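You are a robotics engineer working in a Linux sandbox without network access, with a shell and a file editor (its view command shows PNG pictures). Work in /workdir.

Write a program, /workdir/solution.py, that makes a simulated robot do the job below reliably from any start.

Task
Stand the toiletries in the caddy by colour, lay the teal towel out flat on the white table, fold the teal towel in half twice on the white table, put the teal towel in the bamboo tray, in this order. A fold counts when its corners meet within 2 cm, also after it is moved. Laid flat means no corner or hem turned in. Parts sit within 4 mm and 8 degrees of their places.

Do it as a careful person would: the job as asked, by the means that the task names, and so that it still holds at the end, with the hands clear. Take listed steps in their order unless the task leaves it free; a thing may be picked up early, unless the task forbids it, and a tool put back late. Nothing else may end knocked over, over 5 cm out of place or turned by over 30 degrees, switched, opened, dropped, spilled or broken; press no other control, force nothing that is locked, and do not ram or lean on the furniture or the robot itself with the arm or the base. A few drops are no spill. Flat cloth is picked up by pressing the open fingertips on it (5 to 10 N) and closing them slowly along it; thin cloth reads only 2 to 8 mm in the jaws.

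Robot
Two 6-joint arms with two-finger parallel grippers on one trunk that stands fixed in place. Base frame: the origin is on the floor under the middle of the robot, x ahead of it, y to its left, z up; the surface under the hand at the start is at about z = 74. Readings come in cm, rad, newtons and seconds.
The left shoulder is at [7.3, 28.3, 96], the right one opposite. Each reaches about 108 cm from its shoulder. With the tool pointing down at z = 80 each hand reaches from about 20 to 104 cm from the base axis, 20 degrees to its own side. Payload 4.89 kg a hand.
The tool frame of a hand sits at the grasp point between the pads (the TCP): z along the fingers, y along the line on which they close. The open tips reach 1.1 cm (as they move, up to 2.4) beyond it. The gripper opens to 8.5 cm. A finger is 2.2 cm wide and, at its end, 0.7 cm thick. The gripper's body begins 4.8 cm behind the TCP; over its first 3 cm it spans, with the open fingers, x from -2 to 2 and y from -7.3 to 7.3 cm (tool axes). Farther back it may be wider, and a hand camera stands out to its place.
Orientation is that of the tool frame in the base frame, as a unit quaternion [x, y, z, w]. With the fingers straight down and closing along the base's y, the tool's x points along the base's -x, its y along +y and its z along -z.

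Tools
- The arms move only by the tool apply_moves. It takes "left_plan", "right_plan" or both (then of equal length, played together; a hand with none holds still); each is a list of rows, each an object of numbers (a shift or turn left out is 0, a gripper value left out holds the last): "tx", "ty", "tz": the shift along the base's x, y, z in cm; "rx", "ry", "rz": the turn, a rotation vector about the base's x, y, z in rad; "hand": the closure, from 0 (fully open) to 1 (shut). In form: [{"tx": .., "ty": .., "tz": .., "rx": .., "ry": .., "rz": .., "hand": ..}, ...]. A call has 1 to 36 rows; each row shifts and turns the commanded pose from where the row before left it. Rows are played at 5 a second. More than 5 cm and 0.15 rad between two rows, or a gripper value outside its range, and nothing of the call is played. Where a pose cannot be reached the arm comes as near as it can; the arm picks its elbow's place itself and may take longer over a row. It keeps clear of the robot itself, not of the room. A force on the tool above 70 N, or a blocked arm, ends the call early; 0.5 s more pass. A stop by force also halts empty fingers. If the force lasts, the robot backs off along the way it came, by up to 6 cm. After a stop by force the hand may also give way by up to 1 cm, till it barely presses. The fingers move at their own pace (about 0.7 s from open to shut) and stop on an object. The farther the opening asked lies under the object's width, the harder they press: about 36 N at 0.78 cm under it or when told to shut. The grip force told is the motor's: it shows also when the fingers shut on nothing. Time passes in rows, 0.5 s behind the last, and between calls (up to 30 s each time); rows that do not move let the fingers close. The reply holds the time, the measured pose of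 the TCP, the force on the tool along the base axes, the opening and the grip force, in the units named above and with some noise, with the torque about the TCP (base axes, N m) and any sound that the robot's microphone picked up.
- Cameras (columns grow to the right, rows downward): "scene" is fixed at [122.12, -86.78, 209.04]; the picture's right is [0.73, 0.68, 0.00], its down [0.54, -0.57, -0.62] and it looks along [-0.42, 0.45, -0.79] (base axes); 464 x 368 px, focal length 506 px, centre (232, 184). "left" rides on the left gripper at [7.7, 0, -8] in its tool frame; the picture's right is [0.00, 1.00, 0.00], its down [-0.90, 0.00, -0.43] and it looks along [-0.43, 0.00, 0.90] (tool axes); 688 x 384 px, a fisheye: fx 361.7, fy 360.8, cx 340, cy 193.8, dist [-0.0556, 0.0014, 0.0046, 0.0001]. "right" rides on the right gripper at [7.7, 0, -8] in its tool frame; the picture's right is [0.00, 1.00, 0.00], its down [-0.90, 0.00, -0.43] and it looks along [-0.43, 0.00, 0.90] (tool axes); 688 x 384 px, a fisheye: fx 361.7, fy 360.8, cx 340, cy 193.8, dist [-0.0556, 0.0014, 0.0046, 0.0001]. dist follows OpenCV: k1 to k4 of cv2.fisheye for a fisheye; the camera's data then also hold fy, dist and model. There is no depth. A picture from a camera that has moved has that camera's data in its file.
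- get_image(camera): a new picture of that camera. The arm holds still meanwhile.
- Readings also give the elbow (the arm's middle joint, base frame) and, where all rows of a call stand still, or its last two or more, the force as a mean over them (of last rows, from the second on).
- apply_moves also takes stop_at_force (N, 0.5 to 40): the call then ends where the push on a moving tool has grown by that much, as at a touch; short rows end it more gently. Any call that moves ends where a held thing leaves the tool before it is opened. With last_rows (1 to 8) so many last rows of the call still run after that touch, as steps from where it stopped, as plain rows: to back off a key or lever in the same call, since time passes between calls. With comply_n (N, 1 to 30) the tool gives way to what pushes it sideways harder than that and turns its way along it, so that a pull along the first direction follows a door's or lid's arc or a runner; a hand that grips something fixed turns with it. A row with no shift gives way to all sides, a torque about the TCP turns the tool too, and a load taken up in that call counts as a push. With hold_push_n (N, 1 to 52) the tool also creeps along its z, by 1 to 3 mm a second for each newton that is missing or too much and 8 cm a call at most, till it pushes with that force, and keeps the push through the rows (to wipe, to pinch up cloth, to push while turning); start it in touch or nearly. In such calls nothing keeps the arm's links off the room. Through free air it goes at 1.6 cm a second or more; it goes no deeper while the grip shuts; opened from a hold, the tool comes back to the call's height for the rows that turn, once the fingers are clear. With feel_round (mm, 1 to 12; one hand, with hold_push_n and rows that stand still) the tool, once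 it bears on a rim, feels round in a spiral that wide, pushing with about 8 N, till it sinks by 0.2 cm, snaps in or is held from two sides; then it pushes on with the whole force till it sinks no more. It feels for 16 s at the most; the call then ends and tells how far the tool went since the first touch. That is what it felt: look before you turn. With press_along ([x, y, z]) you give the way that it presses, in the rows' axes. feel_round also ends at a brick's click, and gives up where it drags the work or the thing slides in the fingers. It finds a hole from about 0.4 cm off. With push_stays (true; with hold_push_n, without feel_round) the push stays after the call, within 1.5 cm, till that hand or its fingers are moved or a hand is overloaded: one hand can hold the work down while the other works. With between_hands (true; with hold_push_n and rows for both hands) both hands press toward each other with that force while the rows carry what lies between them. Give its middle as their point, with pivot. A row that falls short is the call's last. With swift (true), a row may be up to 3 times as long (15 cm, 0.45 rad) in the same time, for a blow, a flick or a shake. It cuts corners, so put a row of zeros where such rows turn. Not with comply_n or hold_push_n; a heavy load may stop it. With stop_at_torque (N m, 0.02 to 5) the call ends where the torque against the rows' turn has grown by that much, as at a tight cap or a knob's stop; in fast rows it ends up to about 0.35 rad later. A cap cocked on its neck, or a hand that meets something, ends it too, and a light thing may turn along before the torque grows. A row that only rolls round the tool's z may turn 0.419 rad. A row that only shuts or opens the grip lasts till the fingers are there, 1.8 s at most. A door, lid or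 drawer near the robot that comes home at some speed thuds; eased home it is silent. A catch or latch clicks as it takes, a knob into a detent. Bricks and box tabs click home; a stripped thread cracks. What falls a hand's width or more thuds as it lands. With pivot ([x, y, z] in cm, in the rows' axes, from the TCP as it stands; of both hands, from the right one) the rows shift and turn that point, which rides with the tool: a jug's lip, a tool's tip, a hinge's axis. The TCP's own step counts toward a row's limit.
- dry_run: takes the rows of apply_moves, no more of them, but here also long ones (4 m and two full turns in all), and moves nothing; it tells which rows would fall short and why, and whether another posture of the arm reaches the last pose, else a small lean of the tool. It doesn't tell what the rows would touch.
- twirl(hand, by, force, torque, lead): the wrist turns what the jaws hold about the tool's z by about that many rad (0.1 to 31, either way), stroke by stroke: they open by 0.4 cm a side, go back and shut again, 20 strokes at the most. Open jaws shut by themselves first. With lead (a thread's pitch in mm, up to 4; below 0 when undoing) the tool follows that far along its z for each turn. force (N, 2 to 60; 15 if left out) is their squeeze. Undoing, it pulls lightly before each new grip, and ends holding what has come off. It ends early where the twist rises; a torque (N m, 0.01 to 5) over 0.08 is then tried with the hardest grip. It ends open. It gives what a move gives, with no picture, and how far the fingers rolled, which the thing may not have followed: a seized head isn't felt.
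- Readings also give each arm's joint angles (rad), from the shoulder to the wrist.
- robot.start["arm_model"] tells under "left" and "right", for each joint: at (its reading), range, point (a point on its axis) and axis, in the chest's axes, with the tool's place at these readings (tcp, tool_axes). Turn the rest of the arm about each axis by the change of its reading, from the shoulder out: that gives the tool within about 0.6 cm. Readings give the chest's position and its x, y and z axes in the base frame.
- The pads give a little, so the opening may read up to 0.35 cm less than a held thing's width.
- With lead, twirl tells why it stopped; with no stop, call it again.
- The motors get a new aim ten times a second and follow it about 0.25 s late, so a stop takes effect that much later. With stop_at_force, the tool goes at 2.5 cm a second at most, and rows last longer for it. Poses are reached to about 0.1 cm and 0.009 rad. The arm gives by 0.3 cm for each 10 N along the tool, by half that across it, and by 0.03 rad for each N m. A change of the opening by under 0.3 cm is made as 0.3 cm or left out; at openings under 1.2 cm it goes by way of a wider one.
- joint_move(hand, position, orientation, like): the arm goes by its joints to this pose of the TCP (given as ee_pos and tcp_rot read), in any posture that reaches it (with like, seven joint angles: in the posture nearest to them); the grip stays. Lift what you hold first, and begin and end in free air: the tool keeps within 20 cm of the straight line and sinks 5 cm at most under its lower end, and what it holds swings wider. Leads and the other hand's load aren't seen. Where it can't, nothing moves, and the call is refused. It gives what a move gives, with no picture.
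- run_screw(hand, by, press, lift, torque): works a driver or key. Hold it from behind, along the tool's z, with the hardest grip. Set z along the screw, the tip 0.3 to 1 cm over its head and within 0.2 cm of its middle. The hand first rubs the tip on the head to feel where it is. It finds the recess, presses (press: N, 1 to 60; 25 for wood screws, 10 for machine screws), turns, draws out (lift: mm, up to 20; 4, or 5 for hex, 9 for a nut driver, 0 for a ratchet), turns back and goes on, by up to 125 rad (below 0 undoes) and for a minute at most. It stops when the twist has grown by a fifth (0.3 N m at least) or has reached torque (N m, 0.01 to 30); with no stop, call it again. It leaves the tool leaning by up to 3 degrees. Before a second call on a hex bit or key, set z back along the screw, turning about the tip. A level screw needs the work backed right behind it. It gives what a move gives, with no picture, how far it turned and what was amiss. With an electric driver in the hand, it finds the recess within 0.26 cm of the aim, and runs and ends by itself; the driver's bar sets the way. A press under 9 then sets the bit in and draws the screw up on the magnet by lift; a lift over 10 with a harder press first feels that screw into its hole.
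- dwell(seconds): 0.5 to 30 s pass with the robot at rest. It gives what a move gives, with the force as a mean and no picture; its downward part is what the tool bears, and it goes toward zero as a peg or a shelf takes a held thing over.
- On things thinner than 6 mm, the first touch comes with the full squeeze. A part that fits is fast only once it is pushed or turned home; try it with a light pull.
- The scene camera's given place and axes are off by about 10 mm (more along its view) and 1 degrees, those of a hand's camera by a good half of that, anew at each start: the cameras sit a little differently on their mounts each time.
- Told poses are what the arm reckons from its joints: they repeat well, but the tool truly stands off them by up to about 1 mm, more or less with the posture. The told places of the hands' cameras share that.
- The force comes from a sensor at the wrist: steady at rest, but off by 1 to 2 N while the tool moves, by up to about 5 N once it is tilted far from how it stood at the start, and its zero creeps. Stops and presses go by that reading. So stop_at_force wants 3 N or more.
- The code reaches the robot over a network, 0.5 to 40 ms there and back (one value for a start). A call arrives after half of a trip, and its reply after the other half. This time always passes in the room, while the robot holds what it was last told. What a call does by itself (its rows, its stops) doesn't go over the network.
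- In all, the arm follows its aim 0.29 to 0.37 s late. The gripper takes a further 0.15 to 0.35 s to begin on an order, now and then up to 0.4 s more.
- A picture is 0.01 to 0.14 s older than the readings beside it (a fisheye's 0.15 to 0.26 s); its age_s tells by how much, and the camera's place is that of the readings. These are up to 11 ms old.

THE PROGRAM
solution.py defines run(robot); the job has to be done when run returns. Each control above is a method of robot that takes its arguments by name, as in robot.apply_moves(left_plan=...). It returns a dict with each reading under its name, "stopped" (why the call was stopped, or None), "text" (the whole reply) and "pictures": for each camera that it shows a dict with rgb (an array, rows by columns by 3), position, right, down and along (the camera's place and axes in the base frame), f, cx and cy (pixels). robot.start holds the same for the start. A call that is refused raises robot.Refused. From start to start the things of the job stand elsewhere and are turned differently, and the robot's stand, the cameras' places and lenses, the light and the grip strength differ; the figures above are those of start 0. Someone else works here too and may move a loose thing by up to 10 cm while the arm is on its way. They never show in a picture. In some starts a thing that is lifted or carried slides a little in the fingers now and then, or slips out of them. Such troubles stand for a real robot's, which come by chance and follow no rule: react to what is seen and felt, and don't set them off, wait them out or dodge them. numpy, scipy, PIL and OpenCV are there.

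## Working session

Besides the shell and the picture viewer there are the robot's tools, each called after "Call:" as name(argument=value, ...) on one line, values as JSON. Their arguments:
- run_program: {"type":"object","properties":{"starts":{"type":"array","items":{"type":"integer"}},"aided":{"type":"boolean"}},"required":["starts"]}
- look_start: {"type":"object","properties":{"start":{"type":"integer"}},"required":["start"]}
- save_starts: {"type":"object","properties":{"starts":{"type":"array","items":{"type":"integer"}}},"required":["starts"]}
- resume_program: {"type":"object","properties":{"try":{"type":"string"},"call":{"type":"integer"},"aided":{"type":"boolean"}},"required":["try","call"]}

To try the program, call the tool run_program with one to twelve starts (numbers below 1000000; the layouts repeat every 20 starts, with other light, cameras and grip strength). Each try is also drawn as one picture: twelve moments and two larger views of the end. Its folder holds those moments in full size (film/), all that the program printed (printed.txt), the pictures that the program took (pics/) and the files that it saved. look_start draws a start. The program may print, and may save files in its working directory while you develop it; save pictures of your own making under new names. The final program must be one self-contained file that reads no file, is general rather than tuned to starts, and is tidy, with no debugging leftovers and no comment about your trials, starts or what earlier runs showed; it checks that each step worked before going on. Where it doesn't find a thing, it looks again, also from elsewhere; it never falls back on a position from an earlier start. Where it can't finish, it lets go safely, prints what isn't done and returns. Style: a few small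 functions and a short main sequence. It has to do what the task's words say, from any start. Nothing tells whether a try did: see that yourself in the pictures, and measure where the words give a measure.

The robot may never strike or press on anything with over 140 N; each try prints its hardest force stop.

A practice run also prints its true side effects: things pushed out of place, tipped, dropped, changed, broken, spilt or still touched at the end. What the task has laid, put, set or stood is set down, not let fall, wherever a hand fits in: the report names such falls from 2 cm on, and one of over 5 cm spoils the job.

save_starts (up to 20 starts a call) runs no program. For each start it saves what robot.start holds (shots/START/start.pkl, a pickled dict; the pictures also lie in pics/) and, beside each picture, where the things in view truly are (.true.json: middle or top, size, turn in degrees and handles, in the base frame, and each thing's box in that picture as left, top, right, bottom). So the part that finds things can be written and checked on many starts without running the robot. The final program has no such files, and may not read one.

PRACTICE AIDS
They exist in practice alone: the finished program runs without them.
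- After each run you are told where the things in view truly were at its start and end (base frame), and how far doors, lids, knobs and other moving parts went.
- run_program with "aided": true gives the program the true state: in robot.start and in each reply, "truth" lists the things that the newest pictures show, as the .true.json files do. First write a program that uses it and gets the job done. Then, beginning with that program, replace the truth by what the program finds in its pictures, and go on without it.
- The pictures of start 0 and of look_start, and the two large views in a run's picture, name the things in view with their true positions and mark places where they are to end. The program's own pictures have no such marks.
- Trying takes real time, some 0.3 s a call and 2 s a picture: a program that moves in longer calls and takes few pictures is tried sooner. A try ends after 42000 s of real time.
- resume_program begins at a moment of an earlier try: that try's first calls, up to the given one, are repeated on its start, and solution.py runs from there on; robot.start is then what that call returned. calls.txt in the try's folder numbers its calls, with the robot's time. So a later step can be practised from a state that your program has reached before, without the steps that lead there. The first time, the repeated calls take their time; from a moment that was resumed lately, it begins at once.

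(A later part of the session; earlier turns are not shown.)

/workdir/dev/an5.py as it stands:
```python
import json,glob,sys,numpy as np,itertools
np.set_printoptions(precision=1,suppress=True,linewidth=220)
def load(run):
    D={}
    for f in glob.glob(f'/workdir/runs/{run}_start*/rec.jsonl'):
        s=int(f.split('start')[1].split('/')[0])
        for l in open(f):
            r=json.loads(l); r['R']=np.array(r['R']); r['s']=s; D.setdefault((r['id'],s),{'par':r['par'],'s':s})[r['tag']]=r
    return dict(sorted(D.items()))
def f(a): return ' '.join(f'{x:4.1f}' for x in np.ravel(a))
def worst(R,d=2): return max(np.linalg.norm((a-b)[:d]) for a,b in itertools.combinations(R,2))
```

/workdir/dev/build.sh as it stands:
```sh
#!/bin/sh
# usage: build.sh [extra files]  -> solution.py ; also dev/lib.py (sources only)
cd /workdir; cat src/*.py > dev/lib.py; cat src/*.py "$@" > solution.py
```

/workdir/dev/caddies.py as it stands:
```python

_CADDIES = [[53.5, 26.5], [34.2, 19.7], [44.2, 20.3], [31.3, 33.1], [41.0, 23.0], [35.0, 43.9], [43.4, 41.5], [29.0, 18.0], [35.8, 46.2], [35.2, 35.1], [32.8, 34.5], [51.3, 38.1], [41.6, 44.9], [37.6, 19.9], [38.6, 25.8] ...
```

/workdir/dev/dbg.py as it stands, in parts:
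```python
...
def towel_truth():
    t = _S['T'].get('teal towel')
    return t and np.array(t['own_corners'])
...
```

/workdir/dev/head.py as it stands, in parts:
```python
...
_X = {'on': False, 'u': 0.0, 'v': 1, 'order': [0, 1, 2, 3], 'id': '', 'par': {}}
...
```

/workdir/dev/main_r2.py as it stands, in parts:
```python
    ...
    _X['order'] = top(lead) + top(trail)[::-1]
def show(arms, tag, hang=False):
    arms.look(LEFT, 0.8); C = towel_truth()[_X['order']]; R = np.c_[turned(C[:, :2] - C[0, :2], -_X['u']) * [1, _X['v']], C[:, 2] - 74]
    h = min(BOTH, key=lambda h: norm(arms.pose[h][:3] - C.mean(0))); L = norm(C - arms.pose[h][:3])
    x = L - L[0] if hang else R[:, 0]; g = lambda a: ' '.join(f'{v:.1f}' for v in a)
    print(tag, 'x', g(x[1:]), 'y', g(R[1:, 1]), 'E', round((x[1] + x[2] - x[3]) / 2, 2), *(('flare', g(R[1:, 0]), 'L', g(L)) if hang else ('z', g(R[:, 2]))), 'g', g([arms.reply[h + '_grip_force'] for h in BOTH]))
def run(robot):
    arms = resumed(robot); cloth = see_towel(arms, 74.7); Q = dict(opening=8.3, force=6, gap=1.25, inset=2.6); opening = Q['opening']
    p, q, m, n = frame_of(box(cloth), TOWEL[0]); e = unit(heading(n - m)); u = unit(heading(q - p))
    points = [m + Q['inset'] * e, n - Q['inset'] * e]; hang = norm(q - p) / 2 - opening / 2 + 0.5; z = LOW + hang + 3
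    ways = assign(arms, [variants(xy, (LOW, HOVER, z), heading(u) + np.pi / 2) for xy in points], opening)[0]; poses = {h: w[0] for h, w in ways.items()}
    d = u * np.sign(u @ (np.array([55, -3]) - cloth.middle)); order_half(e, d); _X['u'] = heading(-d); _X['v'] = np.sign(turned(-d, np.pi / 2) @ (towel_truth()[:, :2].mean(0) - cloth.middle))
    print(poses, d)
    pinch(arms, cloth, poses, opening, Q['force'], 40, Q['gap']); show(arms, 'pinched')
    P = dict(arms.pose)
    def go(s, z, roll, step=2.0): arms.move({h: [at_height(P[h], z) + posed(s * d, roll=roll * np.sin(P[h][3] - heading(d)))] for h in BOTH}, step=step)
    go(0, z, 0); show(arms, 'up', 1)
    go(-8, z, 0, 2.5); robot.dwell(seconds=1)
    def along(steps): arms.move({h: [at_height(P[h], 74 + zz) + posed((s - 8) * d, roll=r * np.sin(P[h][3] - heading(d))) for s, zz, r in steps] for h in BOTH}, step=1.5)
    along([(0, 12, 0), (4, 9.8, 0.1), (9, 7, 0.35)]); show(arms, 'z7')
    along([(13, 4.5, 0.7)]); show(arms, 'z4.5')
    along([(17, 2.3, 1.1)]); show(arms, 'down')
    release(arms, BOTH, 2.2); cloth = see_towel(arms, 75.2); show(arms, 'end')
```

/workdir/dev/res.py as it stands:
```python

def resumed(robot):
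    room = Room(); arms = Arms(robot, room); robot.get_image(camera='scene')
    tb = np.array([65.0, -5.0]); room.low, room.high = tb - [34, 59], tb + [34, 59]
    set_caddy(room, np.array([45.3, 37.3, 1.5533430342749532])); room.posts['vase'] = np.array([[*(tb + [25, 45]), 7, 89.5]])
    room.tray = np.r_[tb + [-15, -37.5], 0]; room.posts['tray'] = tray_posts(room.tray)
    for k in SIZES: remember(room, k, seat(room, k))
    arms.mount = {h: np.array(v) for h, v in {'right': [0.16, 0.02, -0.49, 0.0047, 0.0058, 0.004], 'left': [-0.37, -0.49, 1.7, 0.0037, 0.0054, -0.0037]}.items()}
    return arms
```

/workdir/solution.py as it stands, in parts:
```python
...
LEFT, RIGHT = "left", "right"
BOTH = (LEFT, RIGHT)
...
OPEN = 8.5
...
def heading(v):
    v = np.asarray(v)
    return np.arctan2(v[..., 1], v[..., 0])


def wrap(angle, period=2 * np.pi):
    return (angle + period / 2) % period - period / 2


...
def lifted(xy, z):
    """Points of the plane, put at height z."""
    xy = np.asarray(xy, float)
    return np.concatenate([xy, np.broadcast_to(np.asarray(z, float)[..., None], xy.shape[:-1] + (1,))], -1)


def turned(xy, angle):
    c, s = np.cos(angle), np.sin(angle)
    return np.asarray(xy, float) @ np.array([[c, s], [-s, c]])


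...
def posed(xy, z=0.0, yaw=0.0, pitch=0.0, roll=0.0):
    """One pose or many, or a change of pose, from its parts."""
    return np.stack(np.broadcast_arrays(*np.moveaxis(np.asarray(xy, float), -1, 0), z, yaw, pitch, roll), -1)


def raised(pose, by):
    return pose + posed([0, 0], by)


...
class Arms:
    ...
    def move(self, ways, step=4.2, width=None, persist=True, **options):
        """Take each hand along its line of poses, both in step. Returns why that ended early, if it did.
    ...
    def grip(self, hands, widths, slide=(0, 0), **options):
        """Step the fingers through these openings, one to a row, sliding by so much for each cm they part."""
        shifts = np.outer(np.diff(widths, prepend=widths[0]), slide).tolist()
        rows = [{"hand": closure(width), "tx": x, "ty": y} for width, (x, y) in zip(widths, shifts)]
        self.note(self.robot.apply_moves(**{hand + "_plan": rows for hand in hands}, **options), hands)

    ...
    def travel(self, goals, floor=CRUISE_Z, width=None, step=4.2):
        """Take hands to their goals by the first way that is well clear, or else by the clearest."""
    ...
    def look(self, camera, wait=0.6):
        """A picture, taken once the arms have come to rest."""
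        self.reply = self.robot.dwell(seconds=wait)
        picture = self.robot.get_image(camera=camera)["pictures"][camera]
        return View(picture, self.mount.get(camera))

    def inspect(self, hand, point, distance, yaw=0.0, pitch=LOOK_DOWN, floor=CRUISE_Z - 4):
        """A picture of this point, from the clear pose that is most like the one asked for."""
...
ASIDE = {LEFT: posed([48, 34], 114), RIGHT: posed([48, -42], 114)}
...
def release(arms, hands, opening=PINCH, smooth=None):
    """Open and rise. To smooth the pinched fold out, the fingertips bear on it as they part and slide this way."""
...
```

```bash
cd /workdir && ls runs/017_start38/pics runs/017_start38/film; python - <<'E'
import cv2,glob,numpy as np
fs=sorted(glob.glob('/workdir/runs/017_start38/film/*.png'))[6:12]
im=[cv2.resize(cv2.imread(f),None,fx=.7,fy=.7) for f in fs]; print(im[0].shape)
cv2.imwrite('/workdir/dev/m.png',np.vstack([np.hstack(im[:3]),np.hstack(im[3:])]))
E
```

```text
runs/017_start38/film:
00_569s.png
01_569s.png
02_569s.png
03_569s.png
04_569s.png
05_569s.png
06_601s.png
07_601s.png
08_601s.png
09_601s.png
10_630s.png
11_630s.png

runs/017_start38/pics:
376_right.json
376_right.png
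377_scene.json
377_scene.png
382_left.json
382_left.png
384_right.json
384_right.png
388_right.json
388_right.png
390_left.json
390_left.png
398_left.json
398_left.png
402_left.json
402_left.png
407_left.json
407_left.png
410_left.json
410_left.png
413_left.json
413_left.png
420_left.json
420_left.png
422_right.json
422_right.png
424_left.json
424_left.png
(280, 448, 3)
```

View /workdir/dev/m.png

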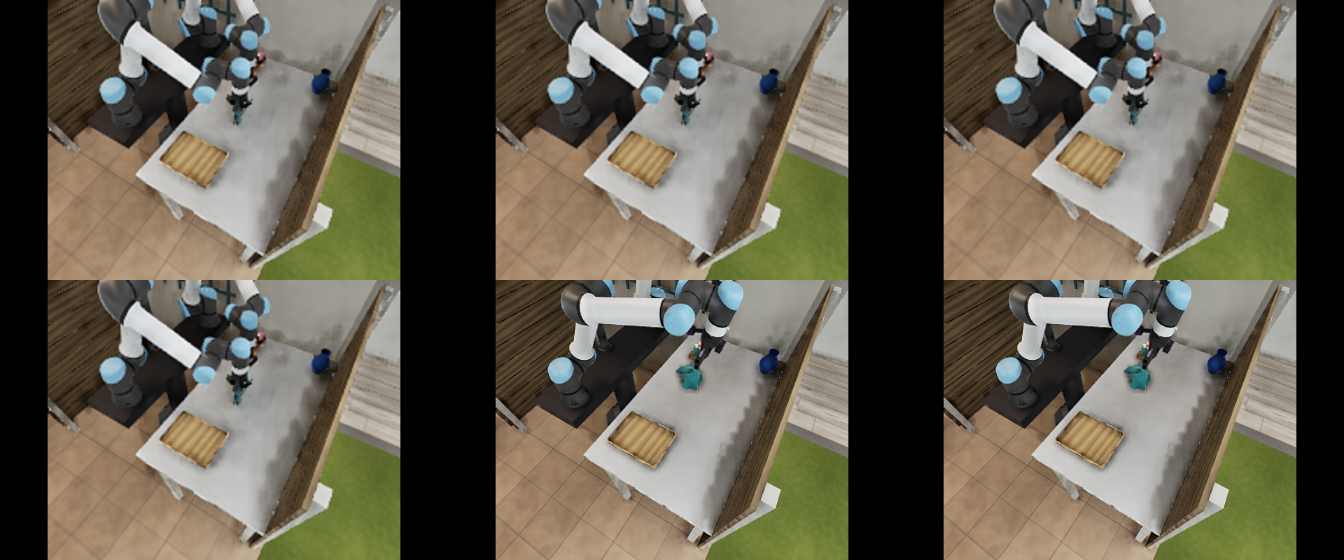

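```bash
cd /workdir && python - <<'E'
s=open('dev/main_r2.py').read()
a=s.index("    along([(0, 12"); 
s=s[:a]+'''    along([(0, 11.5, 0), (3, 10.3, 0.0), (7, 9.8, 0.05)]); show(arms, 'z9.8')
    along([(11, 8.8, 0.15), (14, 7, 0.35)]); show(arms, 'z7')
    along([(17, 4.5, 0.7)]); show(arms, 'z4.5')
    along([(20, 2.6, 1.1)]); show(arms, 'down')
    release(arms, BOTH, 3.4); arms.grip(BOTH, [OPEN]); show(arms, 'end')
'''
open('dev/main_r2.py','w').write(s)
E
sh dev/build.sh dev/caddies.py dev/head.py dev/res.py dev/main_r2.py dev/dbg.py; python -m py_compile solution.py
cat > dev/pv.py <<'E'
import cv2,glob,numpy as np,sys
fs=sorted(glob.glob(f'/workdir/runs/{sys.argv[1]}_start*/pics/*.png'),key=lambda f:int(f.split('/')[-1].split('_')[0]))[-int(sys.argv[2]):]
im=[cv2.resize(cv2.imread(f),(688,384)) for f in fs]
if len(im)%2: im.append(im[0]*0)
cv2.imwrite('/workdir/dev/m.png',np.vstack([np.hstack(im[i:i+2]) for i in range(0,len(im),2)]))
E
```

```text
(no output)
```

Call:
resume_program(try="015_start38", call=331, aided=true)

```text
start 38: the program ran to its end; ended at 630 s after 44 calls; force stops 0; side effects: guest towel is still touched; picture: runs/018_start38/film.png
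truly, at the start (base frame, cm): caddy middle [45.3, 37.3, 75.8], turned 89.0 degrees; shampoo miniature middle [63.8, 43.8, 79.0], turned -124.0 degrees; shower gel miniature middle [62.3, 27.2, 78.6], turned 53.0 degrees; lotion miniature middle [68.7, 8.4, 78.4], turned -4.0 degrees; after-sun miniature middle [41.3, 17.1, 78.2], turned 111.0 degrees; wrapped soap middle [74.8, 24.5, 77.3], turned -31.0 degrees; teal towel middle [49.2, -9.2, 76.1], its own corners [[43.7, 0.8, 74.5], [41.0, -10.1, 74.5], [40.0, -21.0, 74.6], [45.9, -1.0, 79.2]], 28% lying open; white table top [65.0, -5.0, 74.0], turned -90.0 degrees; bamboo tray top [50.0, -42.5, 74.5], turned -90.0 degrees; round vase middle [90.0, 40.0, 81.6], turned -90.0 degrees
truly, at the end (base frame, cm): caddy middle [45.3, 37.3, 75.8], turned 89.0 degrees; shampoo miniature middle [45.1, 27.3, 79.8], turned -124.0 degrees; shower gel miniature middle [45.2, 32.3, 79.4], turned 54.0 degrees; lotion miniature middle [45.3, 37.3, 79.2], turned -4.0 degrees; after-sun miniature middle [45.4, 42.3, 79.0], turned 111.0 degrees; wrapped soap middle [45.5, 47.4, 78.1], turned -91.0 degrees; teal towel middle [49.7, -6.8, 75.3], its own corners [[58.7, -15.0, 75.5], [57.8, -14.7, 74.3], [59.3, -13.2, 74.3], [59.9, -13.4, 74.7]], 28% lying open; white table top [65.0, -5.0, 74.0], turned -90.0 degrees; bamboo tray top [50.0, -42.5, 74.5], turned -90.0 degrees; bamboo tray middle [50.0, -42.5, 75.2], turned -90.0 degrees
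{'right': array([ 59.19, -12.73,  74.9 ,   1.83,  -0.15,   0.  ]), 'left': array([55.  ,  1.82, 74.9 , -1.31,  0.  ,  0.  ])} [-0.97 -0.26]
pinched x -0.1 20.9 20.9 y -0.9 -1.3 -0.6 E -0.05 z 0.9 0.3 0.3 0.8 g 5.6 1.9
up x 0.6 0.5 -0.2 y -0.9 -0.8 -0.0 E 0.63 flare 0.5 1.2 3.3 L 10.8 11.4 11.2 10.6 g 6.0 2.3
z9.8 x 2.5 3.2 3.6 y -1.1 -0.9 0.1 E 1.06 z 0.3 0.3 0.4 0.7 g 5.5 2.2
z7 x 2.0 2.7 3.0 y -1.0 -0.8 0.3 E 0.86 z 0.3 0.3 0.7 0.9 g 5.2 1.4
z4.5 x 2.0 2.6 2.1 y -1.1 -0.9 0.3 E 1.23 z 0.3 0.3 0.7 1.4 g 4.8 1.9
down x 1.8 2.4 0.8 y -1.1 -0.7 0.5 E 1.71 z 0.3 0.3 0.8 1.5 g 4.7 1.4
end x 1.8 2.4 0.8 y -1.1 -0.7 0.5 E 1.71 z 0.3 0.3 0.7 1.5 g 0.1 0.0
```

```bash
cd /workdir && python dev/pv.py 018 6
```

```text
(no output)
```

View /workdir/dev/m.png

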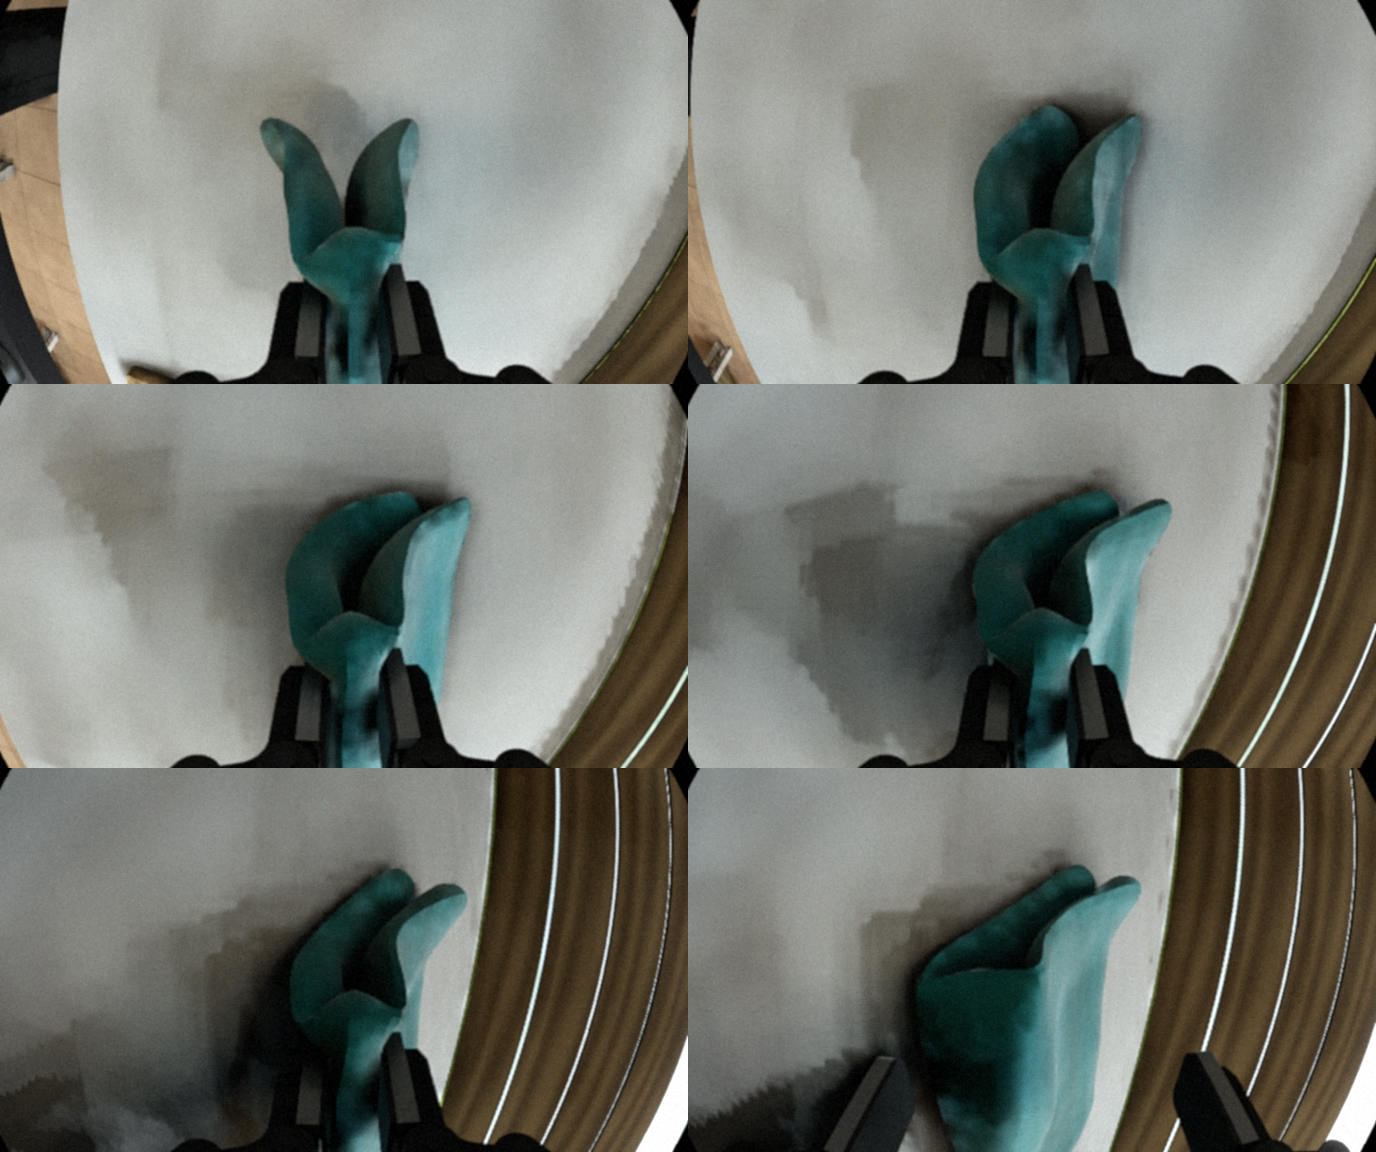

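```bash
cd /workdir && python - <<'E'
s=open('dev/main_r2.py').read()
a=s.index("    along([(0, 11.5"); 
s=s[:a]+'''    along([(0, 11.5, 0), (3, 10.3, 0.0), (7, 9.8, 0.05), (11, 8.8, 0.15), (14, 7, 0.3), (17, 4.5, 0.5), (21, 2.2, 0.7)])
    release(arms, BOTH, 3.4); arms.grip(BOTH, [OPEN]); show(arms, 'end')
    arms.travel({LEFT: ASIDE[LEFT], RIGHT: raised(arms.pose[RIGHT], 5)}); out = _X['v'] * turned(-d, np.pi / 2)
    def side(tag):
        c = towel_truth().mean(0); arms.grip([RIGHT], [OPEN]); arms.inspect(RIGHT, c + lifted(6 * d, 0), 21, wrap(heading(-out)), -0.75, floor=76); show(arms, tag, cam=None)
    side('side'); c = towel_truth()[_X['order']][0, :2]; yaw = arms.pose[RIGHT][3]
    spot = c + 11.3 * d - 2.0 * out
    arms.travel({RIGHT: posed(spot, 80, yaw)}, floor=82, width=0); arms.move({RIGHT: [posed(spot, 75, yaw)]}, step=0.4, stop_at_force=5); print(arms.pose[RIGHT]); show(arms, 'pressing', cam=RIGHT)
    arms.move({RIGHT: [posed(spot, 80, yaw)]}, step=1.0); show(arms, 'pressed', cam=RIGHT)
    arms.move({RIGHT: [posed(spot, 76.3, yaw), posed(spot - 9 * d, 76.1, yaw), posed(spot - 10 * d, 80, yaw)]}, step=0.8); side('stroked')
'''
s=s.replace("def show(arms, tag, hang=False):\n    arms.look(LEFT, 0.8);","def show(arms, tag, hang=False, cam=LEFT):\n    cam and arms.look(cam, 0.8);")
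open('dev/main_r2.py','w').write(s)
E
sh dev/build.sh dev/caddies.py dev/head.py dev/res.py dev/main_r2.py dev/dbg.py; python -m py_compile solution.py
```

```text
(no output)
```

Call:
resume_program(try="015_start38", call=331, aided=true)

```text
start 38: the program ran to its end; ended at 645 s after 54 calls; force stops 0; side effects: none; picture: runs/019_start38/film.png
truly, at the start (base frame, cm): caddy middle [45.3, 37.3, 75.8], turned 89.0 degrees; shampoo miniature middle [63.8, 43.8, 79.0], turned -124.0 degrees; shower gel miniature middle [62.3, 27.2, 78.6], turned 53.0 degrees; lotion miniature middle [68.7, 8.4, 78.4], turned -4.0 degrees; after-sun miniature middle [41.3, 17.1, 78.2], turned 111.0 degrees; wrapped soap middle [74.8, 24.5, 77.3], turned -31.0 degrees; teal towel middle [49.2, -9.2, 76.1], its own corners [[43.7, 0.8, 74.5], [41.0, -10.1, 74.5], [40.0, -21.0, 74.6], [45.9, -1.0, 79.2]], 28% lying open; white table top [65.0, -5.0, 74.0], turned -90.0 degrees; bamboo tray top [50.0, -42.5, 74.5], turned -90.0 degrees; round vase middle [90.0, 40.0, 81.6], turned -90.0 degrees
truly, at the end (base frame, cm): caddy middle [45.3, 37.3, 75.8], turned 89.0 degrees; shampoo miniature middle [45.1, 27.3, 79.8], turned -124.0 degrees; shower gel miniature middle [45.2, 32.3, 79.4], turned 54.0 degrees; lotion miniature middle [45.3, 37.3, 79.2], turned -4.0 degrees; after-sun miniature middle [45.4, 42.3, 79.0], turned 111.0 degrees; wrapped soap middle [45.5, 47.4, 78.1], turned -91.0 degrees; teal towel middle [48.3, -7.5, 75.2], its own corners [[57.5, -15.6, 75.4], [55.9, -15.9, 74.3], [57.4, -14.5, 74.3], [57.7, -14.9, 74.9]], 28% lying open; white table top [65.0, -5.0, 74.0], turned -90.0 degrees; bamboo tray top [50.0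, -42.5, 74.5], turned -90.0 degrees; bamboo tray middle [50.0, -42.5, 75.2], turned -90.0 degrees
{'right': array([ 59.19, -12.73,  74.9 ,   1.83,  -0.15,   0.  ]), 'left': array([55.  ,  1.82, 74.9 , -1.31,  0.  ,  0.  ])} [-0.97 -0.26]
pinched x -0.1 20.4 20.4 y -0.9 -1.1 -0.3 E -0.03 z 0.9 0.3 0.3 0.8 g 3.7 4.4
up x 0.5 0.3 -0.1 y -0.9 -0.7 -0.1 E 0.48 flare 1.3 1.9 3.0 L 10.7 11.2 11.0 10.6 g 3.9 4.2
end x 1.8 2.1 1.8 y -0.9 -0.5 0.2 E 1.03 z 0.3 0.3 0.9 1.4 g 0.0 0.1
side x 1.8 2.1 1.8 y -0.9 -0.5 0.2 E 1.03 z 0.3 0.3 0.9 1.4 g 0.1 0.0
[ 44.3  -16.98  75.63   1.83  -0.    -0.  ]
pressing x 1.8 2.1 1.6 y -0.9 -0.5 0.2 E 1.14 z 0.3 0.3 0.9 1.5 g 0.1 17.6
pressed x 1.8 2.1 1.6 y -0.9 -0.5 0.2 E 1.14 z 0.3 0.3 0.9 1.5 g 0.1 17.7
stroked x 1.8 2.0 1.6 y -1.0 -0.5 0.1 E 1.09 z 0.3 0.3 0.9 1.4 g 0.0 0.0
```

```bash
cd /workdir && python dev/pv.py 019 4
```

```text
(no output)
```

View /workdir/dev/m.png

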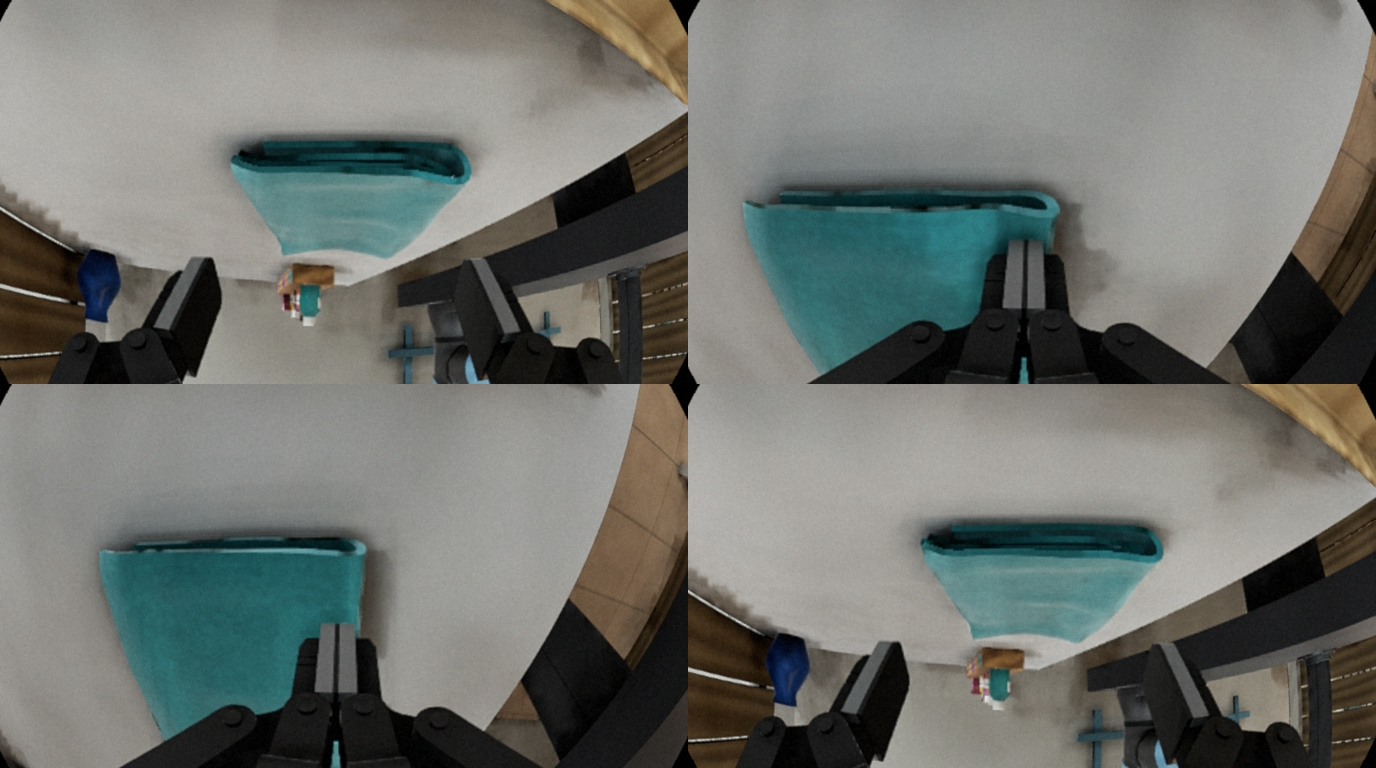

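```bash
cd /workdir && python - <<'E'
import sys; sys.path.insert(0,'dev')
from an5 import *
D=load('015')
def g(a): return ' '.join(f'{x:.1f}' for x in np.ravel(a))
for (i,s),d in D.items():
    if '3done' in d and d['3before']['style']=='drag':
        Q=d['par']['Q3']; b=d['3before']['R']
        print(i,d['par']['kind'],Q['d'],d['3before']['roll'],Q['gap'],'B',g(b[1:,0]),'|',*[t+' '+g(d['3'+t]['R'][1:,0]-b[1:,0]) for t in ('pinched','runin','in','done')],'y',g(d['3done']['R'][1:,1]-b[1:,1]),'z',g(d['3done']['R'][:,2]))
for (i,s),d in D.items():
    if d['par']['X'] and '1done' in d:
        R=d['1done']['R']; print(i,g((R[1]-R[0])[:2]),'|',g((R[3]-R[2])[:2]),'w',g(R[2,:2]),end=' ;; ')
E
```

```text
2 FX 2.2 0.8 1.25 B 3.9 -1.5 0.0 | pinched 0.1 0.2 0.1 runin -0.5 -0.4 -0.2 in -0.5 -0.4 -0.2 done -0.5 -0.4 -0.2 y -1.0 0.4 -0.2 z 0.5 0.3 1.4 1.5
10 BYh 6.5 0.35 0 B 2.3 2.6 2.0 | pinched -0.1 -0.1 -0.1 runin -1.0 -1.6 -1.1 in -0.5 -0.9 -1.1 done -0.6 -1.0 -1.3 y -0.2 -0.2 -0.5 z 0.8 1.2 1.8 2.6
16 FX 3.2 0.35 1.25 B 3.2 -3.6 0.4 | pinched 0.1 0.1 -0.3 runin 0.4 0.5 0.1 in -0.2 -0.5 -1.0 done -0.2 -0.4 -1.1 y 0.6 -0.1 0.5 z 0.8 0.8 1.9 2.3
20 FX 6.5 0.35 0 B 4.3 -2.8 0.3 | pinched 0.1 0.1 0.2 runin 0.3 0.3 0.6 in -1.1 -0.4 -0.3 done -1.1 -0.4 -0.4 y 3.1 2.0 2.0 z 0.8 0.8 2.6 2.6
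26 BX 6.5 0.35 1.25 B 1.9 2.4 1.0 | pinched 0.2 0.2 0.2 runin 0.2 0.3 0.0 in -0.4 -0.9 -1.6 done -0.3 -0.8 -1.6 y 0.3 0.5 0.6 z 0.8 0.8 1.5 2.0
47 BX 2.2 0.35 0 B 2.4 2.9 0.8 | pinched -0.0 -0.1 -0.2 runin -0.5 -0.4 0.5 in -0.2 -0.4 -1.7 done -0.3 -0.4 -1.8 y 0.3 0.3 0.1 z 0.8 1.1 1.9 2.2
54 BX 3.2 0.8 1.25 B 1.4 2.2 0.7 | pinched -0.1 -0.1 -0.1 runin -0.1 -0.2 -0.4 in -0.8 -1.2 -2.0 done -0.8 -1.2 -1.9 y -0.3 -0.4 -0.2 z 0.9 1.1 1.8 2.4
60 FY 3.2 0.35 0 B 2.2 -5.0 -1.6 | pinched 0.1 0.1 0.1 runin -1.2 -1.0 -0.8 in -0.4 -0.4 0.8 done -0.4 -0.4 0.8 y -1.1 -0.6 -1.5 z 0.8 1.7 1.9 2.0
2 1.2 0.2 | 0.9 0.2 w 0.1 27.6 ;; 5 0.9 -0.7 | 1.7 -0.6 w -1.5 27.4 ;; 6 0.8 0.1 | 1.1 0.1 w -0.0 -27.9 ;; 9 0.5 0.8 | 0.6 0.6 w -1.4 27.8 ;; 12 1.1 -0.6 | 1.2 -0.8 w -0.4 27.7 ;; 13 1.2 0.6 | -0.6 0.6 w 0.1 27.7 ;; 16 1.0 0.1 | 0.7 0.0 w -0.1 27.7 ;; 19 1.0 -0.1 | 1.1 0.1 w -0.2 -27.7 ;; 20 0.9 0.2 | 0.6 0.3 w 1.1 27.5 ;; 23 0.3 -0.5 | 1.1 -0.6 w 0.1 27.6 ;; 26 1.0 0.0 | 1.1 -0.3 w -0.4 27.8 ;; 27 1.0 -0.0 | 0.9 0.1 w -0.1 -27.8 ;; 30 0.1 0.4 | 0.6 0.3 w 0.4 -27.6 ;; 33 0.8 0.6 | 1.5 0.8 w -0.5 -27.8 ;; 34 1.0 0.8 | 1.4 0.8 w -0.3 -27.7 ;; 37 0.9 0.2 | 0.7 0.0 w 0.3 27.8 ;; 41 0.8 0.3 | 1.0 -0.0 w -0.6 27.9 ;; 44 0.8 -0.3 | 0.5 -0.2 w -0.4 27.5 ;; 47 1.0 -0.0 | 0.8 0.3 w -0.0 -27.8 ;; 48 -0.2 -0.4 | 1.0 -0.2 w -0.2 27.6 ;; 54 1.0 0.3 | 0.7 0.2 w -0.1 -27.7 ;; 58 0.6 -0.1 | 0.5 -0.0 w -0.4 27.6 ;; 61 1.2 -0.0 | 0.8 -0.1 w 0.3 -27.6 ;; 65 1.2 0.9 | 0.3 0.8 w 0.6 27.8 ;; 69 1.2 0.8 | 0.8 0.7 w 0.3 27.7 ;; 
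```

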